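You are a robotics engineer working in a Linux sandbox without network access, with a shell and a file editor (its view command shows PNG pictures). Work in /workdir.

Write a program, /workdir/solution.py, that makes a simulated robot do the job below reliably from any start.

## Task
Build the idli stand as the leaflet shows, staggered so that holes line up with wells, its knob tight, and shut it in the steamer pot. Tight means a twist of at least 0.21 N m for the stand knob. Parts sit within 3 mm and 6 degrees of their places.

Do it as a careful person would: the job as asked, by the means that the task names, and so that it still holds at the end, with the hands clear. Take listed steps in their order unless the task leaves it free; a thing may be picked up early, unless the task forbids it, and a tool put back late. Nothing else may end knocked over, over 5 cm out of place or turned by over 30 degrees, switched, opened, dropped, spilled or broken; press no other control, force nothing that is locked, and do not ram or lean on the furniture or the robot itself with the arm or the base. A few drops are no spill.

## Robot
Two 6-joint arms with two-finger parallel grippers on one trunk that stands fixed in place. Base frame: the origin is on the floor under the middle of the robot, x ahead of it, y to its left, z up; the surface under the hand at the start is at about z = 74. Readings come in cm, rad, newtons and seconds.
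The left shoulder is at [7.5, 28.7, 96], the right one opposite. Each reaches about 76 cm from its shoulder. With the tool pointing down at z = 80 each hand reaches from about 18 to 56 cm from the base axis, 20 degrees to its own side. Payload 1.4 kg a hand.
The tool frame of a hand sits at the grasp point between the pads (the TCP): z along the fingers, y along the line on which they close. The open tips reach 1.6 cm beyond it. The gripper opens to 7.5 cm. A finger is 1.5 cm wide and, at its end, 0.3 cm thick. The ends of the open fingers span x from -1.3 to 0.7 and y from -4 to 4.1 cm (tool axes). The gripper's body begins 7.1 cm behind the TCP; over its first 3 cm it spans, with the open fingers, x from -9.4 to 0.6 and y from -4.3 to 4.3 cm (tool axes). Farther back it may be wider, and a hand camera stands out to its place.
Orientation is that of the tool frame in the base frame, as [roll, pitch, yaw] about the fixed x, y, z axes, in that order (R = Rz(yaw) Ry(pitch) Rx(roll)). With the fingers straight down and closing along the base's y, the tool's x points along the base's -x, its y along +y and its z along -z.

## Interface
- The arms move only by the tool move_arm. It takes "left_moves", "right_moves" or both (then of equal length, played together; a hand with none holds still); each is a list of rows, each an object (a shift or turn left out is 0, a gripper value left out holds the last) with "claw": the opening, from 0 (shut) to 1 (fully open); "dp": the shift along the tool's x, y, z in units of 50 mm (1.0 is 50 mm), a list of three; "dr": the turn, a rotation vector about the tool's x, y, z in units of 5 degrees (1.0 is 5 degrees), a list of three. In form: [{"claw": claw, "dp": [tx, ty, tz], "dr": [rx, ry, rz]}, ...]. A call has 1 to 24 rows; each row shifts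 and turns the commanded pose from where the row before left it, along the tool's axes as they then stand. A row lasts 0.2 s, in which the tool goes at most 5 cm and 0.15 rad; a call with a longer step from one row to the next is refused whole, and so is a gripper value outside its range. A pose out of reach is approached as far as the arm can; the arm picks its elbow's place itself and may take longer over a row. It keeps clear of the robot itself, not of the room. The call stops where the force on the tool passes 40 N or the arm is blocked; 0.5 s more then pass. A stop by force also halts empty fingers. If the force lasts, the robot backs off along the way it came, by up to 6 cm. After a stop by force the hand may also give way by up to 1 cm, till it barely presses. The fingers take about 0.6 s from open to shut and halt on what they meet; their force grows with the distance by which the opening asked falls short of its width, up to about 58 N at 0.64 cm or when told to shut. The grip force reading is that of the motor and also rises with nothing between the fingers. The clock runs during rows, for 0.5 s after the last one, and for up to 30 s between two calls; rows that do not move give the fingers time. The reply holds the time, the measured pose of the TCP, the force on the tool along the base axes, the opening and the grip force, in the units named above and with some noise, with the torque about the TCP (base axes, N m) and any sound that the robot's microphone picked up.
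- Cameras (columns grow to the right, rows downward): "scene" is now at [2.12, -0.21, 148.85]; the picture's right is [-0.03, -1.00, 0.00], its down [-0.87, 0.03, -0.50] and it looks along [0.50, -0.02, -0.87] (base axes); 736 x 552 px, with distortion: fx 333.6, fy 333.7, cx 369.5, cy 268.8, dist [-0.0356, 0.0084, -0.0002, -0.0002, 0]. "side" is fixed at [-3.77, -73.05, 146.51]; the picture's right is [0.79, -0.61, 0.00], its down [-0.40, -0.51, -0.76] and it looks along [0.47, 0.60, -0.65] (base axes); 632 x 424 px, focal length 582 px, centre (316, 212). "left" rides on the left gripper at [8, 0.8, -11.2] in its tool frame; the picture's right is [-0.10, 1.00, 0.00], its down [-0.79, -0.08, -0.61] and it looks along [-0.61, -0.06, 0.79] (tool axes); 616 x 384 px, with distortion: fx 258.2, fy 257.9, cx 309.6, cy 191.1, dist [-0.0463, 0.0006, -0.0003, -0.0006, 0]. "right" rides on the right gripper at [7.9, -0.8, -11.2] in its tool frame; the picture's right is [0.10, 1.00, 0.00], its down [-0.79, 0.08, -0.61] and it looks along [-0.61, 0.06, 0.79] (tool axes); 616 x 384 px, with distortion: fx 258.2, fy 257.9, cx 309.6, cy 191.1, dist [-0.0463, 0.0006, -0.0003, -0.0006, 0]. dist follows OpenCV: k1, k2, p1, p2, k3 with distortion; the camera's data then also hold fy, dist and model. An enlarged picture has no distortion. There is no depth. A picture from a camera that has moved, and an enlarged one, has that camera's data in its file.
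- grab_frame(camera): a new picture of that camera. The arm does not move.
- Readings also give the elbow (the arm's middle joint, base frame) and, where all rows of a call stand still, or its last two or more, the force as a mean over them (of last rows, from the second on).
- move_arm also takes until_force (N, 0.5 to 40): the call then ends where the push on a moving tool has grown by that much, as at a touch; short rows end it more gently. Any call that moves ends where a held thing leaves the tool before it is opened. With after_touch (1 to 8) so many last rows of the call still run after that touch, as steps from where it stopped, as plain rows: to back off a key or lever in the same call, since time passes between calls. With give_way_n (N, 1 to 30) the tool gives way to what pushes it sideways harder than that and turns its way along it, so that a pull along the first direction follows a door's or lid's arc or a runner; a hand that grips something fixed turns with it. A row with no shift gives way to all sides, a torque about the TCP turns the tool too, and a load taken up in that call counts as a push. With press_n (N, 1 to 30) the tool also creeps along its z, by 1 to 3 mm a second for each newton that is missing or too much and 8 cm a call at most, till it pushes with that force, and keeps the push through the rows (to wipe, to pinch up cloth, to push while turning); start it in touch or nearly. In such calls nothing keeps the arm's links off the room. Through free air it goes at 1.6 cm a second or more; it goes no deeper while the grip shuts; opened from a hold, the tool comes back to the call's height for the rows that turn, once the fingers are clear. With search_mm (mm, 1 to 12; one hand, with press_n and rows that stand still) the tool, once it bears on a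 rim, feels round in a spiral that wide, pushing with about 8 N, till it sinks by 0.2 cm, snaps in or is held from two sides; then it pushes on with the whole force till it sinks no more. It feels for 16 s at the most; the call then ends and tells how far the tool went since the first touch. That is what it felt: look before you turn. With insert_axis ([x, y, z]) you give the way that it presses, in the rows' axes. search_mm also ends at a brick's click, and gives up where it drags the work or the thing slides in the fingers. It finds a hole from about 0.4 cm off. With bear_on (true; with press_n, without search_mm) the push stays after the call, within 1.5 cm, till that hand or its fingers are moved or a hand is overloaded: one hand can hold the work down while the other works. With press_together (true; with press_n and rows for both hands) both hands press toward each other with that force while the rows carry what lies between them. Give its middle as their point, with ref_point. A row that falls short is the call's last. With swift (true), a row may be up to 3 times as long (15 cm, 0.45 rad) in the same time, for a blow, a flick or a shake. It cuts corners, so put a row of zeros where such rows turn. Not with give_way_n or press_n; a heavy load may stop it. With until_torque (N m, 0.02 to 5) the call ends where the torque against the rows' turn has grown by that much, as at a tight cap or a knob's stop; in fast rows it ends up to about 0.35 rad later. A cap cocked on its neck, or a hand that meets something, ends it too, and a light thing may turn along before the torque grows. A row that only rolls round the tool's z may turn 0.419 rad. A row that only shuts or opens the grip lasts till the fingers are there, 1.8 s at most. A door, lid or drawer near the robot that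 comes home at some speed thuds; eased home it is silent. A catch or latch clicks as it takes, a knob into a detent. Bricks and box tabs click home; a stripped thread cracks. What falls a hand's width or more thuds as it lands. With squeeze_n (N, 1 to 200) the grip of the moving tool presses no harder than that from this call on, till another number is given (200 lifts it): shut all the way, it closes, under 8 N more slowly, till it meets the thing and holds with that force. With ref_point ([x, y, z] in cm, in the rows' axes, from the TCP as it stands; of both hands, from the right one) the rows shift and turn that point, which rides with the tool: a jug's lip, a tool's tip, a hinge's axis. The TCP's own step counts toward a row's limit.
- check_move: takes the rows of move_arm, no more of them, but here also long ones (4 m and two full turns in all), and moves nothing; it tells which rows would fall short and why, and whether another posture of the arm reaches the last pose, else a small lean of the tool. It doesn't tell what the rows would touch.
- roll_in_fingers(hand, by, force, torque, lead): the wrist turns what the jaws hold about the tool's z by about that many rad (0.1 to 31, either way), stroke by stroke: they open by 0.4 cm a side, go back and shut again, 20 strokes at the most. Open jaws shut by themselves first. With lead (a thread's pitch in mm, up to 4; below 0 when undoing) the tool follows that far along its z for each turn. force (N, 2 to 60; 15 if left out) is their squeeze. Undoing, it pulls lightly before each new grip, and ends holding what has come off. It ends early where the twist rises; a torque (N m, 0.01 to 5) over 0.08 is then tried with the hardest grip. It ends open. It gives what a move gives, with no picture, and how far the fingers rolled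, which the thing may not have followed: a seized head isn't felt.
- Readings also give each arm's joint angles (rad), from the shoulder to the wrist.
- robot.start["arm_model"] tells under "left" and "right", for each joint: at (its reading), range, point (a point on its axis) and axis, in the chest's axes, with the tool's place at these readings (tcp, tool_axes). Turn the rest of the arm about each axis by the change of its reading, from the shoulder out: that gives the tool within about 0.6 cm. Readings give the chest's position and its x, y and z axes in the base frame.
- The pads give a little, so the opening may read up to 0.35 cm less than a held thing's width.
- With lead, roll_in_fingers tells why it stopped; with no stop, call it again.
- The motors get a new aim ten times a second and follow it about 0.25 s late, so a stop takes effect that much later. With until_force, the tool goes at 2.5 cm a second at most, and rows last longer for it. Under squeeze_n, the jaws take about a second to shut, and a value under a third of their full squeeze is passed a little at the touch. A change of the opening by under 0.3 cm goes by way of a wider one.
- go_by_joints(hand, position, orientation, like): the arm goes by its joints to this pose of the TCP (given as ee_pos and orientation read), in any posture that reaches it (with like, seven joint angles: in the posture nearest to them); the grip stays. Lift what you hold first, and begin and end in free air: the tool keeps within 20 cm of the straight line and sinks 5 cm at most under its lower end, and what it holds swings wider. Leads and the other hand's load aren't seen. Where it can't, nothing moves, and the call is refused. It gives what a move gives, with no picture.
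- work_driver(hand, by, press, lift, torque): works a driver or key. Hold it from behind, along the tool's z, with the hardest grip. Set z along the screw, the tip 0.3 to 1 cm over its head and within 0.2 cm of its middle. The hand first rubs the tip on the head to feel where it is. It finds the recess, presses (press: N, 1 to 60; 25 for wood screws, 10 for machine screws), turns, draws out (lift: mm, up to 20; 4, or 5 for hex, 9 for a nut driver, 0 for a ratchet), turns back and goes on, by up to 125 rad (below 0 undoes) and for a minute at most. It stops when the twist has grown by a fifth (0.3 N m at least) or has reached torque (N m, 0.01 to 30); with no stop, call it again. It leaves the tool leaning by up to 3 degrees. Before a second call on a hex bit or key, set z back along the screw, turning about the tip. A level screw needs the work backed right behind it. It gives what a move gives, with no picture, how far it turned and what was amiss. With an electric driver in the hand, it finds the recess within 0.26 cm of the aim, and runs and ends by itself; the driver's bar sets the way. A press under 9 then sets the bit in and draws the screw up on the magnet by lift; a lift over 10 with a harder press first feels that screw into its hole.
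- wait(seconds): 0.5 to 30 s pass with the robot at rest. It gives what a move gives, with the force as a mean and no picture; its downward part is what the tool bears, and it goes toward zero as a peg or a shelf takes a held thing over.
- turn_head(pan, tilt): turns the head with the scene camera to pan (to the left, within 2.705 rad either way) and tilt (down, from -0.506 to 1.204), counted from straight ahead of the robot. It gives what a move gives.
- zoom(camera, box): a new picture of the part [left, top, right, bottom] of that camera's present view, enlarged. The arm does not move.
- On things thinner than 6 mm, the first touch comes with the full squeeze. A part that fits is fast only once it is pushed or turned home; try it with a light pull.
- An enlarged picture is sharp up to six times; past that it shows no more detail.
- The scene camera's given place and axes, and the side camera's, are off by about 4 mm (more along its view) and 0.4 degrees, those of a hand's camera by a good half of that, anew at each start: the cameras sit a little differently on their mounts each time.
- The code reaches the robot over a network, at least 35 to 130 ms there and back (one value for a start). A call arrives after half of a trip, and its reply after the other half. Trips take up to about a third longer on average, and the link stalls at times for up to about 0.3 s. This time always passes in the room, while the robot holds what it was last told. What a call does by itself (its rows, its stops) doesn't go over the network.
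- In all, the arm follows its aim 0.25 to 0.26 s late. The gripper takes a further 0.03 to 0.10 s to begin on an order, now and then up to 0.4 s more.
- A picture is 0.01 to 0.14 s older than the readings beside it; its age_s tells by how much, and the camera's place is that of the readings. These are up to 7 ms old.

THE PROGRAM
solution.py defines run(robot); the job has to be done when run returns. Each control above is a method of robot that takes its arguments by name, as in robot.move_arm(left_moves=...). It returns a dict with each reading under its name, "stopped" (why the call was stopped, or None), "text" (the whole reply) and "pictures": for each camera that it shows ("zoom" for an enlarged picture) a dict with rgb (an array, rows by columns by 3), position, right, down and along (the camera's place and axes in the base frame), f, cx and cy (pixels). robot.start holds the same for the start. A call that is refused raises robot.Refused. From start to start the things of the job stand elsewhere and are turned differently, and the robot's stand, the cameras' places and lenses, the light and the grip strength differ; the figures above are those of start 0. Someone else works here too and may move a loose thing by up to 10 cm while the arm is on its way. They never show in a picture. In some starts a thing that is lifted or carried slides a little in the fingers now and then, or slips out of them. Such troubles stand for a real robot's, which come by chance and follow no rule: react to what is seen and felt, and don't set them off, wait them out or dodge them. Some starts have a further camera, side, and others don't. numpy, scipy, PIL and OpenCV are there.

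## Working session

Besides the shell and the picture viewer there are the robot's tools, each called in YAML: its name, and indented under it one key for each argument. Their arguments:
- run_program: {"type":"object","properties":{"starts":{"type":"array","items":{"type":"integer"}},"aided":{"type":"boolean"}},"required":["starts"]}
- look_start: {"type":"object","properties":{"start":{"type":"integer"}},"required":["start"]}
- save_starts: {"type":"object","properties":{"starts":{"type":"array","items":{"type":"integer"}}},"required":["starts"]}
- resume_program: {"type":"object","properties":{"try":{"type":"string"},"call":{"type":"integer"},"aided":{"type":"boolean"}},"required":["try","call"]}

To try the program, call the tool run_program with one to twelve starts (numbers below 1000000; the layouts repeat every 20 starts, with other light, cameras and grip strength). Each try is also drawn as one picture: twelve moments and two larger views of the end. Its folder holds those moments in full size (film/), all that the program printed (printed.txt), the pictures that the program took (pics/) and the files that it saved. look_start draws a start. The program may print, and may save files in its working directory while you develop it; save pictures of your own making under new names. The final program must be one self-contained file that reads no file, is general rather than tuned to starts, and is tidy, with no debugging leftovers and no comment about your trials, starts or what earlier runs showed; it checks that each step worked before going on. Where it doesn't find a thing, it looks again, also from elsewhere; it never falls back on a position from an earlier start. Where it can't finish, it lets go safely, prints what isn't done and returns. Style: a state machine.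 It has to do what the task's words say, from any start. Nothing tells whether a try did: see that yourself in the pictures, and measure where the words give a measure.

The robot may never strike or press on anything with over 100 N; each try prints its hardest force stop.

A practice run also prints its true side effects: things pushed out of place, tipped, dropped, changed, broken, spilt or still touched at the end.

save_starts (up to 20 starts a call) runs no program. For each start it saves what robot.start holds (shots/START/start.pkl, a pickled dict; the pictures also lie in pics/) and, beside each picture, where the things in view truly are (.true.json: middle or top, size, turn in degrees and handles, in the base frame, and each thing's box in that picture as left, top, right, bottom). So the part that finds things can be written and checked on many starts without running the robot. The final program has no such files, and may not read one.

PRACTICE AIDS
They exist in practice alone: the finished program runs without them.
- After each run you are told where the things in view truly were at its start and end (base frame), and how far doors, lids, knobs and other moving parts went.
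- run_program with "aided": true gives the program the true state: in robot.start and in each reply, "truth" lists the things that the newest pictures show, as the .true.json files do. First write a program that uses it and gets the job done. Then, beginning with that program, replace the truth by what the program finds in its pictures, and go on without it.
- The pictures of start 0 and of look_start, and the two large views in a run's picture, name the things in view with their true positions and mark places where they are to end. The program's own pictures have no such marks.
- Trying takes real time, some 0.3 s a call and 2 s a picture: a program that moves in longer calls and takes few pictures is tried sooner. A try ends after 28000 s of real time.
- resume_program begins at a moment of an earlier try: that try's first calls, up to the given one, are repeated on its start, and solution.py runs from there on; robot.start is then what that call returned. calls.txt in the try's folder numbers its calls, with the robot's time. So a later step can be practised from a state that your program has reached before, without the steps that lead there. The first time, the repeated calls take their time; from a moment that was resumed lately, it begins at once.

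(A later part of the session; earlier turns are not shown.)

```bash
cd /workdir && cat src/c_things* src/f_scene*
```

```text
# ---------------------------------------------------------------- the things

ROD_TOP = 16.3
COLLAR_TOP = 1.6
SPACER_HEIGHT = 2.0
HUB_HEIGHT = 1.3
TIER = SPACER_HEIGHT + HUB_HEIGHT
TIERS = 4
KNOB_SEAT = COLLAR_TOP + TIERS * TIER
THREAD_LENGTH = 0.6  # from where the knob rests on the thread to its seat
WELL_DEPTH = 1.0
PLATE_RADIUS = 7.65
POT_RIM = 15.5
POT_FLOOR = 0.4
LID_SEAT = 14.7
STAGGER, PLATE_PERIOD = 60 * DEG, 120 * DEG
WELLS = [4.35 * heading(angle * DEG) + 0.02 * UP for angle in (60, 180, 300)]
HOLES = np.array([radius * heading((angle + group) * DEG) + 0.1 * UP for group in (0, 120, 240)
                  for radius, angle in [(4.0, 0), (5.2, -8), (5.2, 8), (6.4, -14), (6.4, 0), (6.4, 14)]])


class Kind:
    """A round part; heights count from its foot, a plate's from the foot of its hub.

    body lists (radius, top) of upright cylinders that enclose it and hull (radius, height) of the
    rings that lead when it is carried. outline is what the head sees of it and handle what a hand's
    camera sees. The fingers' tips take it at the height grip, where it is width thick.
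    """

    def __init__(self, name, body, hull=(), outline=None, handle=None, grip=0.0, width=0.0, squeeze=0.0, weight=0.0):
        self.name, self.body, self.outline, self.handle = name, body, outline, handle or outline
        self.grip, self.width, self.squeeze, self.weight = grip, width, squeeze, weight
        self.hull = np.vstack([np.zeros((0, 3))] + [ring(r, z, 20 if r > 2 else 4) for r, z in hull])
        self.radius = max(radius for radius, _ in body)
        self.opening = width + 1.5


ROD_END = [(0.197, 16.3, 0, 0, 180), (0.197, 16.3, 0, 90, 180)]
ROD = Outline(0.025, ROD_END + [(0.287, 14.7, 0, 0, 70), (0.287, 14.7, 0, 5, 65)], [(0.29, 14.0, 16.1)])
ROD_IN_HUB = Outline(0.03, ROD_END + [(0.88, KNOB_SEAT, 0, 0, 150)], [(0.29, 15.0, 16.1), (0.9, 13.8, 14.7)])
THREADED_SPACER = Outline(0.04, [(0.765, 1.97, 0, 0, 150)], [(0.792, 0.3, 1.9)])
BARE_SEAT = Outline(0.04, [(0.377, 0, 0, 0, 100)], [(0.293, 0.2, 1.9)])
SPACER = Kind(
    "spacer", [(0.8, SPACER_HEIGHT)], [(0.8, 0)],
    Outline(0.06, [(0.762, 1.97, 0, 0, 180), (0.395, 1.97, 0, 0, 180)]),
    Outline(0.04, [(0.783, 1.97, 0, 0, 180), (0.377, 1.97, 0, 0, 180), (0.795, 0, 0, 0, 80)], [(0.792, 0.1, 1.9)]),
    grip=1.1, width=1.6, squeeze=30, weight=0.2)
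PLATE = Kind(
    "plate", [(PLATE_RADIUS, 0.3), (0.9, HUB_HEIGHT)], [(PLATE_RADIUS, -0.2), (6.0, -WELL_DEPTH)],
    Outline(0.08, discs=[(well, 2.635) for well in WELLS]),
    grip=0.4, width=1.8, squeeze=50, weight=1.3)
KNOB = Kind(
    "knob", [(1.5, 3.3)], [(1.0, 0)],
    Outline(0.1, [(1.315, 2.962, 0.16, 90, 180), (1.478, 1.874, 0, 0, 80)], [(1.51, 1.95, 2.85)]),
    Outline(0.06, [(1.315, 2.962, 0.16, 90, 180), (1.478, 1.874, 0, 0, 80), (0.874, 0, 0, 0, 80)],
            [(1.51, 1.95, 2.85), (0.851, 0.1, 1.0)]),
    grip=1.7, width=3.0, squeeze=40, weight=0.2)
LID = Kind(
    "lid", [(9.1, 1.6), (7.5, 3.2), (5.0, 4.7), (1.7, 8.0)], [(9.1, 0)],
    Outline(0.1, [(8.99, 0.885, 0.123, 0, 130), (8.99, 0.885, -0.123, 0, 110), (1.22, 7.22, 0.35, 80, 180)]),
    Outline(0.04, [(1.228, 7.185, 0.35, 90, 180), (1.354, 6.27, 0.2, 0, 90)], [(1.56, 6.5, 7.1)]),
    grip=6.0, width=3.2, squeeze=50, weight=2.2)
POT = Kind(
    "pot", [(9.1, POT_RIM)], outline=Outline(0.1, [(8.895, 15.44, 0.174, 0, 180), (8.895, 15.44, -0.174, 0, 180)]))
POT_HANDLE = Kind("pot handle", [(2.4, 13.5)])
STAND = Kind(
    "stand", [(5.6, 1.0), (1.0, COLLAR_TOP), (0.8, ROD_TOP)], [(5.6, 0), (PLATE_RADIUS, 2.6)],
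    Outline(0.08, [(5.41, 0.33, 0, 0, 180), (0.82, 1.66, 0, 0, 130)], [(0.29, 4, 16)]), ROD,
    grip=ROD_TOP - 1.2, width=0.6, squeeze=58, weight=1.0)
BUILT_STAND = Kind(  # its heights count from the foot of its knob
    "built stand", [(PLATE_RADIUS, -1.0), (1.5, 3.3)], [(5.6, -KNOB_SEAT), (PLATE_RADIUS, -12.0), (PLATE_RADIUS, -6.0)],
    KNOB.handle, grip=1.9, width=3.0, squeeze=58, weight=6.3)


class Thing:
    def __init__(self, kind, pose):
        self.kind, self.pose = kind, pose

    @property
    def p(self):
        return self.pose.p

    def cylinders(self):
        return [(self.p[0], self.p[1], radius, self.p[2] + top) for radius, top in self.kind.body]


def plate_height(tier):
    """Of a plate's hub over the stand's foot; the lowest plate is tier 1."""
    return COLLAR_TOP + tier * TIER - HUB_HEIGHT


def deviations(level, height, lean, yaw=1e-3):
    return np.array([level, level, height, lean, lean, yaw])


# ---------------------------------------------------------------- the scene

def spacer_at(view, guess, sigma):
    """A spacer near a guess, known by its bright ring, or None."""
    pose, share = SPACER.outline.fit(view, guess, sigma, 0.5)
    return Thing(SPACER, pose) if share > 0.65 and view.darkness(pose.p + 1.97 * UP, 1.1, 0.58) > 0.05 else None


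def knob_at(view, guess, sigma):
    """The knob near a guess, known by its outline, its dark rim and the colourless gloss on its top, or None."""
    pose, share = KNOB.outline.fit(view, guess, sigma, 0.5)
    _, pixels, normals = KNOB.outline.in_picture(view, pose)
    outward = normals * np.sign(((pixels - pixels.mean(0)) * normals).sum(1))[:, None] * view.scale(pose.p)
    rim, ground = (view.sample((pixels + step * outward)[None])[0].mean(1) + 1 for step in (-0.25, 0.3))
    top = view.sample(view.project(np.vstack([pose.p + ring(r, 3.1) for r in (0.3, 0.6, 0.9)]))[None])[0] + 1
    rim, gloss = np.median(rim), np.percentile(top.mean(1), 90)
    dark, glossy = 1 - rim / max(gloss, np.percentile(ground, 80)), 1 - rim / gloss
    return Thing(KNOB, pose) if share + dark + glossy / 2 - np.ptp(top.mean(0)) / top.mean() > 1.15 else None


class Scene:
    """What the head's camera finds on the table while the arms are out of its way.

    Before the camera has been levelled, heights are left loose.
    """

    def __init__(self, head, back=None):
        self.back, self.eye = back or 75.0, head.lens.pose.p
        self.sigma = deviations(0.4, 0.015, 0.002) if back else deviations(1.0, 1.0, 0.02)
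        self.pot = self.lid = self.stand = self.top_plate = self.top_knob = self.knob = None
        self.plates, self.spacers, self.handles = [], [], []
        self.tiers, self.top_spacer, self.covered = 0, False, False
        self.gather(head, [(np.array([41, y, TABLE + 1]), radius)
                           for y, radius in [(0, 100), (-38, 25), (-4, 25), (30, 25)]])
        self.overview = self.chart.views[0]

    def gather(self, camera, balls):
        """Adds what is still missing from a camera's pictures of some balls, each a middle and a radius."""
        self.camera, self.views = camera, []
        self.chart = Chart([camera.look(*ball) for ball in balls])
        if not self.pot:
            self.find_pot()
        self.find_plates()
        if not self.stand:
            self.find_stand()
        if not self.lid:
            self.find_lid()
        self.find_small_parts()

    def close(self, point, radius):
        """An enlarged picture of a ball about a point; one that is at hand will do."""
        for view in self.views:
            if view.inside(view.project(point), radius * view.scale(point)):
                return view
        self.views.append(self.camera.look(point, radius))
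        return self.views[-1]

    def candidates(self, radii, heights, least, most):
        """The middles of level rings that show at any of the heights, the clearest first.

        Those that are hidden by a thing that has been found, or stand where it does, are passed
        over; only a plate may be in the pot.
        """
        shrink, apart = (1, 2) if max(radii) < 1 else (2, 2 + max(radii) / 3)
        peaks = [(score, foot + height * UP) for height in heights
                 for score, foot in self.chart.peaks(self.chart.rings(radii, height, shrink), height, least, apart)
                 if PLATFORM_FRONT < foot[0] < self.back and abs(foot[1]) < 70]

        def in_the_open(middle):
            others = [thing for thing in self.things if middle[2] < TABLE + 12 or thing.kind not in (POT, POT_HANDLE)]
            return not Room(others, self.back).hides(middle + 0.1 * UP, self.chart.eye) and all(
                flat(middle - thing.p) > max(thing.kind.radius - 2, 1.5) for thing in others)

        middles = [middle for _, middle in sorted(peaks, key=lambda peak: -peak[0])[:80]]
        return itertools.islice(filter(in_the_open, middles), most)

    def find_pot(self):
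        for middle in self.candidates([8.72, 9.07], [15.44], 0.3, 3):
            view = self.close(middle, 12.5)
            pose, share = POT.outline.fit(view, Pose(middle - 15.44 * UP), self.sigma, 0.6)
            cover = self.lid_at(middle + (LID_SEAT + 0.9 - 15.44) * UP)
            if cover:
                self.lid, self.covered = cover, True
            if cover or share > 0.45:
                self.pot = Thing(POT, pose)
                self.find_handles(view)
                return

    def find_handles(self, view):
        """Looks for the dark bar of the nearer handle; where none shows, one is assumed all round."""
        angles = bearing(view.pose.p - self.pot.p) + np.arange(-90, 90, 3) * DEG
        bar = np.array([[0, y, 0] for y in np.linspace(-1.5, 1.5, 7)])

        def contrast(angle):
            on, inside, outside = (view.grey(Pose(self.pot.p + 12.9 * UP, rot_z(angle)).apply(bar + [radius, 0, 0]))
                                   for radius in (11.5, 10.3, 12.7))
            return np.mean(1 - (on + 5) / (np.minimum(inside, outside) + 5))

        best = max(angles, key=contrast)
        turns = [0, np.pi] if contrast(best) > 0.25 else np.arange(12) * np.pi / 6
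        self.handles = [Thing(POT_HANDLE, Pose(self.pot.p + 9.8 * heading(best + turn + side)))
                        for turn in turns for side in (-0.2, 0.2)]

    def lid_at(self, middle):
        view = self.close(middle + 2 * UP, 11)
        pose, share = LID.outline.fit(view, Pose(middle - 0.9 * UP), np.maximum(self.sigma, deviations(0, 0.3, 0.04)), 0.8)
        return Thing(LID, pose) if share > 0.5 and view.darkness(pose.apply(7.0 * UP), 1.0, 3.0) > 0.4 else None

    def find_lid(self):
        for middle in self.candidates([9.05], [0.9], 0.35, 4):
            self.lid = self.lid_at(middle)
            if self.lid:
                return

    def find_plates(self):
        heights = np.r_[TRAY_FLOOR + WELL_DEPTH, plate_height(np.arange(TIERS) + 1)] + 0.1
        for middle in self.candidates([7.55], heights, 0.5, 8):
            view = self.close(middle, 8.5)
            pose, share = PLATE.outline.fit(view, Pose(middle - 0.1 * UP), deviations(1, 1, 0.03, 0.1), 0.6)
            if share > 0.55:
                self.plates.append(Thing(PLATE, pose))

    def find_stand(self):
        """Finds the stand by its foot or by its top plate, and what else is on its rod."""
        for middle in self.candidates([5.41], [0.33], 0.6, 2):
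            pose, share = STAND.outline.fit(self.close(middle + 7 * UP, 10), Pose(middle - 0.33 * UP), self.sigma, 0.6)
            if share > 0.6:
                self.stand = Thing(STAND, pose)
                break
        highest = max(self.plates, key=lambda plate: plate.p[2], default=None)
        if not self.stand and highest and highest.p[2] > TABLE + plate_height(1) - 1:
            self.plates.remove(highest)
            floor = TABLE + POT_FLOOR * bool(self.pot and flat(highest.p - self.pot.p) < 3)
            self.tiers = int(np.clip(round((highest.p[2] - floor - plate_height(0)) / TIER), 1, TIERS))
            sight = highest.p - self.chart.eye
            middle = highest.p + sight * (floor + plate_height(self.tiers) - highest.p[2]) / sight[2]
            self.top_plate, self.stand = highest, Thing(STAND, Pose([middle[0], middle[1], floor]))
        if not self.stand:
            return
        seat = self.stand.p + (COLLAR_TOP + self.tiers * TIER) * UP
        view = self.close(seat + 2 * UP, 4)
        if self.tiers < TIERS:
            sleeve, bare = (outline.fit(view, Pose(seat), deviations(0.05, 0.03, 0.002), 0.1)[1]
                            for outline in (THREADED_SPACER, BARE_SEAT))
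            self.top_spacer = sleeve > bare
        else:
            self.top_knob = knob_at(view, Pose(seat + THREAD_LENGTH / 2 * UP), deviations(0.05, 0.4, 0.002))

    def find_small_parts(self):
        def leads(radii, height, least):
            for middle in self.candidates(radii, [height], least, 8):
                yield self.close(middle, 3.5), Pose(middle + (TRAY_FLOOR / 2 - height) * UP), deviations(0.4, 0.02, 0.002)

        wanted = TIERS - self.tiers - self.top_spacer - len(self.spacers)
        for spacer in itertools.islice(filter(None, itertools.starmap(spacer_at, leads([0.77, 0.39], 1.9, 0.5))),
                                       max(wanted, 0)):
            self.spacers.append(spacer)
        if not (self.knob or self.top_knob):
            self.knob = next(filter(None, itertools.starmap(knob_at, leads([1.45], 2.9, 0.4))), None)

    @property
    def things(self):
        single = [self.pot, self.lid, self.stand, self.top_plate, self.top_knob, self.knob]
        return [thing for thing in single if thing] + self.plates + self.spacers + self.handles

    @property
    def potted(self):
        return bool(self.stand and self.pot and flat(self.stand.p - self.pot.p) < 3)

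    @property
    def small_parts(self):
        return self.spacers + ([self.knob] if self.knob else [])

    @property
    def lacks_small_parts(self):
        return len(self.spacers) + self.tiers + self.top_spacer < TIERS or not (self.knob or self.top_knob)

    @property
    def stack(self):
        """The stand and what is on it."""
        return [thing for thing in (self.stand, self.top_plate, self.top_knob) if thing]

    @property
    def built_stand(self):
        return Thing(BUILT_STAND, Pose(self.stand.p + KNOB_SEAT * UP, rot_z(self.top_plate.pose.yaw)))

    def room(self, without=(), added=()):
        return Room([thing for thing in self.things if thing not in without] + list(added), self.back)

    def levelling(self):
        """The correction of the head's pose that lays the plates, the stand and the pot level at their heights."""
        marks = [(plate, TABLE + TRAY_FLOOR + WELL_DEPTH, 0.06, 0.3 * DEG) for plate in self.plates]
        marks += [(self.stand, TABLE, 0.12, 1.0), (self.pot, TABLE, 0.08, 1.0)]

        def correction(x):
            return Pose(self.eye + x[2] * UP, from_rotvec([x[0], x[1], 0])) @ Pose(-self.eye)

        def misfit(x):
            poses = [correction(x) @ thing.pose for thing, _, _, _ in marks]
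            return np.concatenate([x[:2] / (0.5 * DEG)] + [
                np.r_[(pose.p[2] - height) / noise, pose.R[:2, 2] / wobble]
                for pose, (_, height, noise, wobble) in zip(poses, marks)])

        return correction(least_squares(misfit, np.zeros(3), loss="soft_l1").x)

    def handy_spots(self, thing, others, arms, sliding=False):
        """Where on the bare table a thing would be out of the way, in sight and in reach, the best first.

        For sliding, the straight way there has to be bare as well.
        """
        kind, small = thing.kind, thing.kind in (SPACER, KNOB)
        footprint = kind.hull[kind.hull[:, 2].argmin()]
        seeds = [one.p + ring(one.kind.radius + 2.5, 0, 36) for one in (self.stand, self.lid, thing) if one]
        bare = Chart([self.overview]).bare_table(seeds)
        places = Chart.CORNER + (2 * np.moveaxis(np.indices(bare.shape), 0, -1) + 0.5) * Chart.CELL
        if not small:
            bare |= flat(places - thing.p[:2]) < kind.radius + 2
        bare &= (places[..., 0] < self.back) & (places[..., 0] > PLATFORM_FRONT)
        space = cv2.distanceTransform(bare.astype(np.uint8), cv2.DIST_L2, 5)[::5, ::5] * 2 * Chart.CELL
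        roomy = space > flat(footprint) + (1.5 if small else 0.2)
        spots, space = np.c_[places[::5, ::5][roomy], np.full(roomy.sum(), TABLE - footprint[2])], space[roomy]

        def spread(kind):
            return PLATE_RADIUS if kind is STAND else kind.radius

        moved = flat(spots - thing.p)
        reaches = np.array([flat(spots - arm.base) for arm in arms])
        beyond = (reaches.max(0) if kind is STAND else reaches.min(0)) - (43 if kind is BUILT_STAND else 52)
        cost = (0.1 * moved + np.maximum(28 - spots[:, 0], 0) + 0.5 * np.maximum(beyond, 0)
                + np.maximum(flat(footprint) + 2.5 - space, 0))
        for other in others:
            gap = flat(spots - other.p) - spread(kind) - spread(other.kind)
            wish = 5.0 if small or other.kind in (SPACER, KNOB) else 2.5
            cost += np.where(gap < 1.0, np.inf, 2 * np.maximum(wish - gap, 0))
        if small and self.stand:
            tower = Room([Thing(PLATE, Pose(self.stand.p + ROD_TOP * UP))], self.back)
            cost += [10 * tower.hides(spot, self.eye) for spot in spots]
        if sliding and np.isfinite(cost).any():
            free = cKDTree(spots[np.isfinite(cost)])
            for share in (0.25, 0.5, 0.75):
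                cost[free.query(thing.p + share * (spots - thing.p))[0] > 0.9] = np.inf
        cost[moved < (10 if kind is LID else 3)] = np.inf
        return [spots[k] for k in np.argsort(cost)[:30:4] if cost[k] < np.inf]
```

```bash
cd /workdir && cat src/e_plan* tools/spy.py tools/runlib.py
```

```text
# ---------------------------------------------------------------- planning

PLATFORM_FRONT, PLATFORM_TOP = 16.5, 90.0
TILTS = np.array([-14, -4, 6, 16, 25, 33, 40, 47, 55, 63, 71]) * DEG
SWINGS = np.arange(-120, 121, 15) * DEG
HOVER = 3.0


def hand_balls(opening):
    """The hand as balls (x, y, z, radius) in the frame of the fingers' tip."""
    balls = []
    for depth in (0.2, 1.0, 2.0, 3.3, 5.0, 6.8, 8.7):
        radius = 0.15 + 0.11 * depth
        for x in np.linspace(-radius, radius - 1.0 - depth, 2 + int(depth / 2)):
            balls += [(x, side * (opening / 2 + radius), -depth, radius) for side in (-1, 1)]
    balls += [(x, y, -10.2, 1.7) for x in (-1.4, -3.8, -6.2, -8.6) for y in (-2.9, 0, 2.9)]
    balls += [(x, 0, -13.6, 1.3) for x in (-0.5, 1.5, 3.5, 5.5)]
    return np.array(balls + [(7.9, 0, -13.6, 2.2), (-5.1, 0, -14.5, 3.6), (-5.1, 0, -18.2, 4.5)])


def arm_balls(arm, pose, balls):
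    """Middles and radii of the balls of a hand at a pose, with those of its wrist and forearm."""
    _, elbow, pitch, _, _ = arm_frames(arm.base + arm.error[6:9], arm_joints(arm.base, pose @ Pose(-TIP)))
    middles = np.vstack([pose.apply(balls[:, :3]), np.linspace(pitch.p, elbow.p, 5)[:3]])
    return middles, np.r_[balls[:, 3], 5.5, 4.5, 4.5]


def share_in_sight(arm, pose, balls, marks, eye):
    """What share of some points an eye sees past the arm at a pose."""
    middles, radii = arm_balls(arm, pose, balls)
    rays = (eye - marks) / np.linalg.norm(eye - marks, axis=1, keepdims=True)
    misses = np.linalg.norm(np.cross(middles - marks[:, None], rays[:, None]), axis=2)
    return (misses > radii).all(1).mean()


def grasp_pose(point, azimuth, tilt):
    """The tip's pose that brings the pads round an upright axis, reaching down to a point on it."""
    back = 0.55 * (np.cos(tilt) - np.sin(tilt))
    return Pose(point - back * heading(azimuth) + max(-np.sin(tilt) - 0.1, 0) * UP, hand_axes(azimuth, tilt))


def rod_room(tilt):
    """How far an upright rod may stand up between the fingers before it meets the gripper's body."""
    return 7.8 / max(np.cos(tilt), 0.3) - 0.5


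def stance(arm, pose):
    """A pose as reach, bearing and height from the arm's base, swing against that bearing and tilt."""
    offset = pose.p - arm.base
    azimuth = bearing(pose.R[:, 1]) - np.pi / 2
    return np.array([flat(offset), bearing(offset), pose.p[2], wrap(azimuth - bearing(offset)),
                     np.arctan2(pose.R[:, 2] @ heading(azimuth), -pose.R[2, 2])])


def pose_at(arm, reach, direction, height, swing, tilt):
    return Pose(np.r_[(arm.base + reach * heading(direction))[:2], height], hand_axes(direction + swing, tilt))


class Room:
    """What stands in the way: upright cylinders (x, y, radius, top) and, behind them, a leaning wall."""

    def __init__(self, things, back):
        shoulders = [(6, y, 8.0, 101) for y in (-30, 30)]
        self.cylinders = np.array([part for thing in things for part in thing.cylinders()] + shoulders, float)
        self.back = back

    def gap(self, points, radii=0.0):
        """The least distance from the balls to anything."""
        out = flat(points[:, None, :2] - self.cylinders[:, :2]) - self.cylinders[:, 2]
        over = points[:, None, 2] - self.cylinders[:, 3]
        platform = np.column_stack([points[:, 0] - PLATFORM_FRONT, points[:, 2] - PLATFORM_TOP])
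        out, over = np.c_[out, platform[:, 0]], np.c_[over, platform[:, 1]]
        gaps = np.where((out > 0) & (over > 0), np.hypot(out, over), np.maximum(out, over)).min(1)
        wall = self.back + 0.3 * (points[:, 2] - TABLE) - points[:, 0]
        return (np.minimum(gaps, wall) - radii).min()

    def hides(self, point, eye):
        """Whether something broad stands between a point and an eye."""
        sight = np.linspace(point, point + (eye - point) * min(20 / (eye[2] - point[2]), 1), 50)[:, None]
        broad = self.cylinders[self.cylinders[:, 2] > 1.2]
        return ((flat(sight[..., :2] - broad[:, :2]) < broad[:, 2]) & (sight[..., 2] < broad[:, 3])).any()

    def clearance(self, arm, pose, balls, load=None):
        """The least gap of the arm at a pose and of its load, points in the tip's frame."""
        points, radii = arm_balls(arm, pose, balls)
        bulky = radii > 1.2
        floor = (points[bulky, 2] - radii[bulky]).min() - TABLE - 1.0
        gap = min(floor, self.gap(points, radii))
        return gap if load is None else min(gap, self.gap(pose.apply(load)))

    def cost(self, arm, poses, balls):
        """How awkward the worst of the poses is; infinite where one can't be taken."""
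        margin = min(arm.margin(pose) for pose in poses)
        if margin < 0.06:
            return np.inf
        gap = min(self.clearance(arm, pose, balls) for pose in poses)
        if gap < 0.15:
            return np.inf
        reach, _, _, swing, _ = stance(arm, poses[0])
        return (6 * max(0.35 - margin, 0) + 1.5 * max(1.6 - gap, 0) ** 2 + 0.25 * swing ** 2
                + 0.1 * max(reach - 54, 0))

    def route(self, arm, start, end, balls, load=None, speed=20.0):
        """Poses, one to a row, that lead clear of everything from one pose to another, or None."""
        first, last = stance(arm, start), stance(arm, end)
        needed = [min(self.clearance(arm, pose, balls, load) - 0.1, 2.0) for pose in (start, end)]
        usual = max(first[2], last[2], 93)
        heights = [usual] + sorted((94, 98, 103, 108, 112), key=lambda z: abs(z - usual - 2))
        for height, easing in itertools.product(heights, (0, 1, 2)):
            corners = [first, first.copy(), last.copy(), last]
            for corner in corners[1:3]:
                corner[2] = height
                if load is None:
                    corner[4] += np.clip(40 * DEG - corner[4], -12 * DEG * easing, 12 * DEG * easing)
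                corner[0] += np.clip(32 + 14 * corner[4] - corner[0], -4 * easing, 4 * easing)
            path = []
            for a, b in zip(corners, corners[1:]):
                count = int(np.ceil(np.linalg.norm((b - a) * [1, 40, 1, 15, 25]) / 1.5))
                path += [pose_at(arm, *(a + (b - a) * (k + 1) / count)) for k in range(count)]
            if all(arm.margin(pose) > 0.02 and self.clearance(arm, pose, balls, load) > min(
                    2.0, *(gap + 0.15 * flat(pose.p - tip.p) for gap, tip in zip(needed, (start, end))))
                   for pose in path[:-1]):
                return paced(path[:-1] + [end], start, speed)
        return None


def paced(path, start, speed):
    """Thins a path of small steps out to rows, starting and ending gently."""
    path = [start] + path
    steps = np.array([b.twist_from(a) for a, b in zip(path, path[1:])])
    lengths = np.maximum(np.linalg.norm(steps[:, :3], axis=1), 25 * np.linalg.norm(steps[:, 3:], axis=1))
    marks = np.r_[0, np.cumsum(lengths + 1e-6)]
    rows, done = [], 0.0
    while done < marks[-1]:
        done = min(done + min(0.2 * speed, 0.8 + 0.7 * done, 0.8 + 0.4 * (marks[-1] - done)), marks[-1])
        k = min(np.searchsorted(marks, done) - 1, len(steps) - 1)
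        rows.append(path[k].nudged(steps[k] * (done - marks[k]) / (marks[k + 1] - marks[k])))
    return rows


class Goal:
    """Where a carried thing may end: at the first of the points that the arm can serve.

    It comes straight down by rise, turned to one of the yaws. On a rod it is let go where the rod
    nears the gripper's body; then it may have to be given a twist. The head should see the marks.
    """

    def __init__(self, room, points, rise, yaws=None, rod_top=0.0, twist=0.0, marks=None, eye=None):
        self.room, self.points, self.rise, self.rod_top, self.twist = room, points, rise, rod_top, twist
        self.yaws, self.marks, self.eye = yaws, marks, eye

    def best(self, arm, load):
        """How awkward the best way is, and the poses in which the thing comes over its place and is let go."""
        tip, balls = load.pose.inverse(), hand_balls(load.kind.opening)
        for point in self.points:
            drop = max(self.rod_top - rod_room(np.arccos(-tip.R[2, 2])) - point[2] - tip.p[2], 0)
            radial = bearing(point - arm.base) + np.pi / 2 - bearing(tip.R[:, 1])
            ways = []
            for yaw in radial + SWINGS if self.yaws is None else self.yaws:
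                over, end = Pose(point + self.rise * UP, rot_z(yaw)), Pose(point + drop * UP, rot_z(yaw))
                poses = [end, over] + [Pose(point, rot_z(yaw + self.twist))] * bool(self.twist)
                cost = self.room.cost(arm, [pose @ tip for pose in poses], balls)
                if cost < np.inf and self.marks is not None:
                    cost += 8 * (1 - share_in_sight(arm, over @ tip, balls, self.marks, self.eye)) ** 2
                ways.append((cost + 0.4 * drop + 2 * max(drop - 3, 0), over, end))
            way = min(ways, key=lambda way: way[0])
            if way[0] < np.inf:
                return way
        return np.inf, None, None


def grasps(thing, arms, room, rod_top=0.0):
    """All ways to take a thing, as awkwardness, arm and pose; a rod through it may stand up to a height."""
    upright = thing.pose @ Pose(np.zeros(3), rot_z(-thing.pose.yaw))
    balls = hand_balls(thing.kind.opening)
    for arm, tilt, swing in itertools.product(arms, TILTS[:-2] if thing.kind is BUILT_STAND else TILTS, SWINGS):
        if flat(thing.p - arm.base) < 75 and thing.p[2] + thing.kind.grip + rod_room(tilt) > rod_top:
            grasp = upright @ grasp_pose(thing.kind.grip * UP, bearing(thing.p - arm.base) + swing, tilt)
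            cost = room.cost(arm, [grasp, grasp.shifted(HOVER * UP)], balls)
            if cost < np.inf:
                yield cost, arm, grasp


class Stroke:
    """A clockwise turn of the knob: the hand grips at the azimuth first and swings by angle."""

    OPENING = KNOB.width + 2.2

    def __init__(self, arm, plate, tilt, first, angle):
        self.arm, self.plate, self.tilt, self.first, self.angle = arm, plate, tilt, first, angle

    def grasp(self, share=0.0):
        """The tip's pose when a share of the stroke is done."""
        point = self.plate.p + (HUB_HEIGHT + THREAD_LENGTH / 2 + KNOB.grip) * UP
        return grasp_pose(point, self.first - share * self.angle, self.tilt)

    @classmethod
    def best(cls, arms, scene):
        """The longest stroke that shows in the plate's wells when the stand turns along, or None."""
        plate, room, balls = scene.top_plate, scene.room(scene.stack), hand_balls(cls.OPENING)
        for angle, tilt, arm in itertools.product(np.array([180, 160, 150, 90, 75, 60, 45]) * DEG, TILTS[2:7],
                                                  sorted(arms, key=lambda arm: flat(plate.p - arm.base))):
            stroke = cls(arm, plate, tilt, bearing(plate.p - arm.base) + angle / 2, angle)
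            poses = [stroke.grasp(share) for share in np.linspace(0, 1, 13)] + [stroke.grasp(0.5).shifted(HOVER * UP)]
            if all(arm.margin(pose) > 0.14 and room.clearance(arm, pose, balls) > 1 for pose in poses):
                return stroke
        return None


def calibration_views(arm, scene):
    """Seven postures, as unlike as can be, from which a hand's camera sees the plates; with the point to look at."""
    middles, room, balls = np.array([plate.p for plate in scene.plates]), scene.room(), hand_balls(FULL_OPENING)
    views, postures = [], []
    for x, y, swing, tilt in itertools.product(range(24, 57, 8), range(-12, 45, 8), (-30, 0, 30), (0, 20, 40)):
        point = np.array([x, y, 95.0])
        pose = Pose(point, hand_axes(bearing(middles.mean(0) - point) + swing * DEG, tilt * DEG))
        local = (pose @ arm.eye).local(middles)
        across, down = local[:, :2].T / np.maximum(local[:, 2], 0.1)
        in_view = (np.abs(across) < 1) & (down > -0.65) & (down < -0.2)
        if (in_view.sum() >= 2 and flat(point - arm.base) > 26 and abs(stance(arm, pose)[3]) < 1.6
                and arm.margin(pose) > 0.3 and room.clearance(arm, pose, balls) > 4):
            views.append((pose, middles[in_view].mean(0)))
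            postures.append(arm.joints_for(pose) * [2, 2, 1, 1, 2, 1])
    if len(views) < 7:
        raise Trouble(f"the {arm.side} hand's camera can't be brought to see the plates")
    postures = np.array(postures)
    chosen = [np.argmin(np.linalg.norm(postures - postures.mean(0), axis=1))]
    while len(chosen) < 7:
        chosen.append(np.argmax(np.linalg.norm(postures[:, None] - postures[chosen], axis=2).min(1)))
    return [views[k] for k in sorted(chosen, key=lambda k: postures[k, 5])]


def lookouts(arm, room):
    """Poses from which a hand's camera looks down on its half of the table, as steeply as the arm can."""
    inward, balls = -np.sign(arm.base[1]), hand_balls(FULL_OPENING)
    for reach, direction in [(50, 45), (48, 20), (46, -25), (30, -20), (30, 10), (34, 45)]:
        poses = (pose_at(arm, reach, inward * direction * DEG, 98, 0, tilt) for tilt in TILTS)
        yield from itertools.islice((pose for pose in poses if room.cost(arm, [pose], balls) < 1), 1)




# ======================= dev logging
import builtins, pickle
np.set_printoptions(precision=2, suppress=True, linewidth=220)
_log = open('log.txt', 'w'); _T0 = time.time(); FITS = []; STATES = {}
LIMIT = globals().get('LIMIT', 1500)
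def log(*a): builtins.print(*a, file=_log, flush=True)
class Halt(BaseException): pass
class Spy:
    def __init__(s, robot, n=0):
        s.r = robot; s.start = robot.start; s.Refused = robot.Refused; s.n = n; s.t = robot.start['time']; s.truth = robot.start.get('truth') or []; s.pic = 0
    def __getattr__(s, name):
        def call(**kw):
            s.n += 1
            try: r = getattr(s.r, name)(**kw)
            except s.Refused as e: log('  REFUSED', s.n, name, e); raise
            s.t = r.get('time') or s.t
            if r.get('pictures'): s.pic = s.n
            if r.get('pictures') and 'truth' in r: s.truth = r['truth']
            extra = [l for l in r['text'].split('\n') if l and not l.startswith(('left_', 'right_', 'left joints', 'right joints', 'chest', 'head', 'time', 'stops so far'))]
            if name not in ('zoom', 'grab_frame') and (r.get('stopped') or extra) and 'every row is in reach' not in r['text']: log('  !', s.n, name, r.get('stopped'), extra)
            if s.t > LIMIT: raise Halt
            return r
        return call
TN = {'spacer': 'spacer sleeve', 'plate': 'idli plate', 'knob': 'stand knob', 'lid': 'steamer lid', 'pot': 'steamer pot', 'stand': 'idli stand', 'built stand': 'stand knob'}
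def err(kind, pose):
    T = [t for t in SPY.truth if t['name'] == TN.get(kind.name)]
    if not T: return ''
    f = lambda t: np.r_[t['centre'][:2], t['foot_top_z'][1] - (HUB_HEIGHT if kind is PLATE else kind.body[-1][1])]
    t = min(T, key=lambda t: np.linalg.norm(f(t) - pose.p))
    return 'ERR %s%s tilt %s' % (pose.p - f(t), ' yaw %.0f' % (wrap(pose.yaw - (t['yaw'] + 30) * DEG, PLATE_PERIOD) / DEG) if kind is PLATE else '', t.get('tilt'))
def ps(pose): return '%s yaw %.0f lean %.1f' % (pose.p, pose.yaw / DEG, pose.lean / DEG)
def st(arm, pose=None): return stance(arm, pose or arm.goal) * [1, 1 / DEG, 1, 1 / DEG, 1 / DEG]
def wrapm(cls, name, before=None, after=None):
    f = getattr(cls, name)
    def g(*a, **k):
        if before: before(*a, **k)
        r = f(*a, **k)
        if after: after(r, *a, **k)
        return r
    g.__name__ = name; setattr(cls, name, g)
VERBOSE = [False]
def keep(tag, view, guess, sigma, reach, r):
    FITS.append(dict(tag=tag, call=getattr(view, 'call', 0), vp=view.pose.p, vR=view.pose.R, gp=guess.p, gR=guess.R, sigma=sigma, reach=reach, p=r[0].p, R=r[0].R, share=r[1]))
    if VERBOSE[0]: log('      fit', tag, 'pic', getattr(view, 'call', 0), 'moved', r[0].p - guess.p, 'lean %.1f yaw %.0f' % (r[0].lean / DEG, r[0].yaw / DEG), 'share %.2f' % r[1])
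wrapm(View, '__init__', after=lambda r, v, *a: setattr(v, 'call', SPY.pic))
ONAME = {id(ROD): 'ROD', id(ROD_IN_HUB): 'ROD_IN_HUB', id(THREADED_SPACER): 'THREADED_SPACER', id(BARE_SEAT): 'BARE_SEAT'}
for _k in 'SPACER PLATE KNOB LID POT STAND'.split():
    ONAME.setdefault(id(globals()[_k].outline), _k + '.outline'); ONAME.setdefault(id(globals()[_k].handle), _k + '.handle')
    if globals()[_k] in NEAR_RIM: ONAME[id(NEAR_RIM[globals()[_k]])] = 'NEAR_RIM[%s]' % _k
wrapm(Outline, 'fit', after=lambda r, o, *a: keep(ONAME.get(id(o), '?'), *a, r))
def save_state(job):
    pp = lambda p: p and (p.p, p.R)
    STATES[SPY.n] = dict(level=pp(job.head.level), lens=pp(job.head.lens.pose), back=job.back, stagger=pp(job.stagger),
        flags={k: v for k, v in vars(job).items() if isinstance(v, (bool, int, float, np.bool_)) and k != 'back'}, taken=job.taken and (job.taken.kind.name, pp(job.taken.pose)), delivery=job.delivery and job.delivery.__name__,
        arms=[dict(error=a.error, aim=pp(a.aim), goal=pp(a.goal), trim=a.trim, weight=a.weight, parked=a.parked, reading=pp(a.reading), opening=a.opening, load=a.load and (a.load.kind.name, pp(a.load.pose))) for a in job.arms])
def enter(name):
    def f(job, *a):
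        VERBOSE[0] = name not in ('look', 'begin', 'search')
        log('== %s call %d t %.0f real %.0f cpu %.0f' % (name, SPY.n, SPY.t, time.time() - _T0, time.process_time()), *a)
        if name == 'pick': log('   ', job.plan[0].kind.name, job.plan[0].p, job.plan[1].side, st(job.plan[1], job.plan[2]), '->', job.delivery.__name__)
    return f
for _n in 'begin calibrate look search pick thread restagger draw_near put_in_pot cover set_aside reach_knob screw tighten recover give_up finish'.split(): wrapm(Job, _n, before=enter(_n))
def scene_start(sc, *a):
    if JOB[0] and not JOB[0].uncalibrated: save_state(JOB[0]); log('    state at call', SPY.n)
def scene_log(r, sc, *a):
    log('    scene tiers', sc.tiers, 'top_spacer', sc.top_spacer, 'covered', sc.covered, 'plates', len(sc.plates), 'spacers', len(sc.spacers), 'knob', bool(sc.knob))
    seen = []
    for t in [t for t in (sc.stand, sc.top_plate, sc.top_knob, sc.pot, sc.lid, sc.knob) if t] + sc.spacers + sc.plates:
        key = (t.kind.name, *np.round(t.p * 2))
        if not any(k[0] == key[0] and np.abs(np.subtract(k[1:], key[1:])).max() <= 1 for k in LAST) or t is sc.top_plate: log('      ', t.kind.name, ps(t.pose))
        seen.append(key)
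    LAST[:] = seen
LAST = []; JOB = [None]
wrapm(Scene, '__init__', before=scene_start); wrapm(Scene, 'gather', after=scene_log)
wrapm(Job, 'sight', after=lambda r, j, arm, t: log('    sight', t.kind.name, r.p, 'off', r.p - t.p, err(t.kind, r)))
wrapm(Job, 'track', after=lambda r, j, arm, v: log('    track', r, ps(arm.load_pose), err(arm.load.kind, arm.load_pose)))
wrapm(Job, 'find_rod', after=lambda r, j, arm: log('    rod', r, 'off', r - j.scene.stand.p - ROD_TOP * UP, st(arm), err(STAND, Pose(r - ROD_TOP * UP))))
wrapm(Job, 'slip_on', after=lambda r, j, arm, at: log('    slip_on', r, arm.load_pose.p - at.p))
wrapm(Arm, 'take_readings', after=lambda r, a, reply: setattr(a, 'force', np.array(reply[a.side + '_force'])))
wrapm(Arm, 'bear', after=lambda r, a, w: log('    bear %.1f' % w, SPY.n, lagtxt(a)))
wrapm(Arm, 'release', after=lambda r, a, w: log('    release', SPY.n, 'opening %.2f' % a.opening, lagtxt(a)))
lagtxt = lambda a: '%s lag %s F %s T %s' % (a.pose.p, a.lag / [1, 1, 1, DEG, DEG, DEG], a.force, a.torque)
wrapm(Arm, 'settle', after=lambda r, a, *k: log('    settle', SPY.n, lagtxt(a), 'trim', a.trim[:3]))
wrapm(Arm, 'slide', after=lambda r, a, *k, **kw: log('    slide', SPY.n, lagtxt(a)))
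wrapm(Arm, 'turn_about', after=lambda r, a, p, ang, *k, **kw: log('    turn %.0f' % (ang / DEG), SPY.n, lagtxt(a)))
wrapm(Arm, 'grip', after=lambda r, a, *k, **kw: log('    grip', SPY.n, 'opening %.2f' % a.opening, lagtxt(a)))
wrapm(Arm, 'calibrate', after=lambda r, a, s: log('    cal', a.side, r, a.error / np.r_[[DEG] * 6, [1] * 6, [DEG] * 7] if len(s) > 5 else ''))
def resume(job, s):
    P = lambda t: t and Pose(*t); K = {k.name: k for k in (SPACER, PLATE, KNOB, LID, STAND, BUILT_STAND)}
    job.head.level, job.head.lens.pose, job.back, job.stagger = P(s['level']), P(s['lens']), s['back'], P(s['stagger'])
    vars(job).update(s['flags']); job.uncalibrated = []; job.delivery = s['delivery'] and getattr(job, s['delivery']); job.taken = s['taken'] and Thing(K[s['taken'][0]], P(s['taken'][1]))
    for a, d in zip(job.arms, s['arms']):
        vars(a).update(d); a.aim, a.goal, a.reading = P(d['aim']), P(d['goal']), P(d['reading']); a.load = d['load'] and Thing(K[d['load'][0]], P(d['load'][1]))
    Job.begin = lambda self: self.look
    job.scene = type('Before', (), dict(overview=None))
def made(r, job, robot):
    JOB[0] = job
    if 'RESUME' in globals(): resume(job, RESUME)
wrapm(Job, '__init__', after=made)
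_run = run
def run(robot):
    global SPY
    SPY = Spy(robot, globals().get('CALL', 0))
    if 'RESUME' in globals(): SPY.start = START
    try: _run(SPY)
    except Halt: builtins.print('dev halt')
    except Exception:
        import traceback; log(traceback.format_exc()); builtins.print('CRASH', traceback.format_exc()[-400:])
    finally:
        log('END call %d t %.0f real %.0f cpu %.0f' % (SPY.n, SPY.t, time.time() - _T0, time.process_time()))
        s0 = dict(SPY.start, pictures={k: dict(p, rgb=np.zeros_like(p['rgb'])) for k, p in SPY.start['pictures'].items()})
        import zlib
        open('dev.pkl', 'wb').write(zlib.compress(pickle.dumps(dict(fits=FITS, states=STATES, start=s0))))
exec(open('/workdir/tools/data.py').read())
import zlib,os
class Run:
    def __init__(s,name):
        s.d=f'/workdir/runs/{name}'; s.dev=pickle.loads(zlib.decompress(open(s.d+'/dev.pkl','rb').read())); s.fits=s.dev['fits']
        calls=[l.split() for l in open(s.d+'/calls.txt')]; pc=[int(c[0]) for c in calls if c[3] in('zoom','grab_frame')]
        files=sorted([f for f in os.listdir(s.d+'/pics') if f.endswith('.png') and not f.startswith('000')],key=lambda f:int(f.split('_')[0]))
        s.n=(len(pc),len(files)); s.files=dict(zip(pc[-len(files):] if s.dev['states'] and 'resumed' in name else pc,files))
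    def view(s,f):
        p=s.d+'/pics/'+s.files[f['call']]; j=json.load(open(p[:-3]+'json')); j['rgb']=cv2.imread(p)[...,::-1]
        return View(j,Pose(f['vp'],f['vR']))
    def at(s,call,tag=''): return [f for f in s.fits if f['call']==call and tag in f['tag']]
def fpose(f): return Pose(f['p'],f['R'])
def gpose(f): return Pose(f['gp'],f['gR'])
def show(run,call,k=1):
    F=run.at(call); v=run.view(F[0]); im=np.ascontiguousarray(np.clip(v.rgb,0,255).astype(np.uint8)); im=cv2.resize(im,None,fx=k,fy=k,interpolation=cv2.INTER_CUBIC); seen=set()
    for f in F:
        if f['tag'] in seen: continue
        seen.add(f['tag'])
        px=v.project(fpose(f).apply(HOLES)) if f['tag']=='holes' else eval(f['tag']).in_picture(v,fpose(f))[1]
        for x,y in px: cv2.circle(im,(int(round((x+.5)*k*8-4)),int(round((y+.5)*k*8-4))),12,(0,255,0) if len(seen)==1 else (255,0,0),-1,cv2.LINE_AA,3)
    return im[::-1,::-1] if v.pose.R[2,1]>0 else im
class ReplayHead:
    """serves the recorded head pictures of the survey that began at a call"""
    def __init__(s,run,call):
        st=run.dev['states'][call]; s.level=Pose(*st['level']); s.pics=[]; c=call+1
        while c in run.files:
            p=run.d+'/pics/'+run.files[c]; j=json.load(open(p[:-3]+'json')); j['rgb']=cv2.imread(p)[...,::-1]; s.pics.append(View(j,s.level@picture_pose(j))); c+=1
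        s.lens=View(run.dev['start']['pictures']['scene'],Pose(*st['lens'])); s.k=0; s.asked=0
    def look(s,point=None,radius=None):
        s.k+=1; s.asked+=1
        if s.k<=4: return s.pics[s.k-1]
        ok=[v for v in s.pics if v.pose.p[2]>140 and v.inside(v.project(point),.8*min(radius*v.scale(point),270))]
        return max(ok,key=lambda v:v.focal[0]) if ok else s.pics[0]
class Stub:
    def __init__(s,start): s.start=start
def replay(run,call):
    st=run.dev['states'][call]; job=Job(Stub(run.dev['start'])); P=lambda t:t and Pose(*t); K={k.name:k for k in (SPACER,PLATE,KNOB,LID,STAND,BUILT_STAND)}
    job.head=ReplayHead(run,call); job.back,job.stagger=st['back'],P(st['stagger']); vars(job).update(st['flags']); job.uncalibrated=[]
    job.delivery=st['delivery'] and getattr(job,st['delivery']); job.taken=st['taken'] and Thing(K[st['taken'][0]],P(st['taken'][1]))
    for a,d in zip(job.arms,st['arms']):
        vars(a).update(d); a.aim,a.goal,a.reading=P(d['aim']),P(d['goal']),P(d['reading']); a.load=d['load'] and Thing(K[d['load'][0]],P(d['load'][1])); a.allows=lambda poses:True
    job.scene=Scene(job.head,job.back); return job
```

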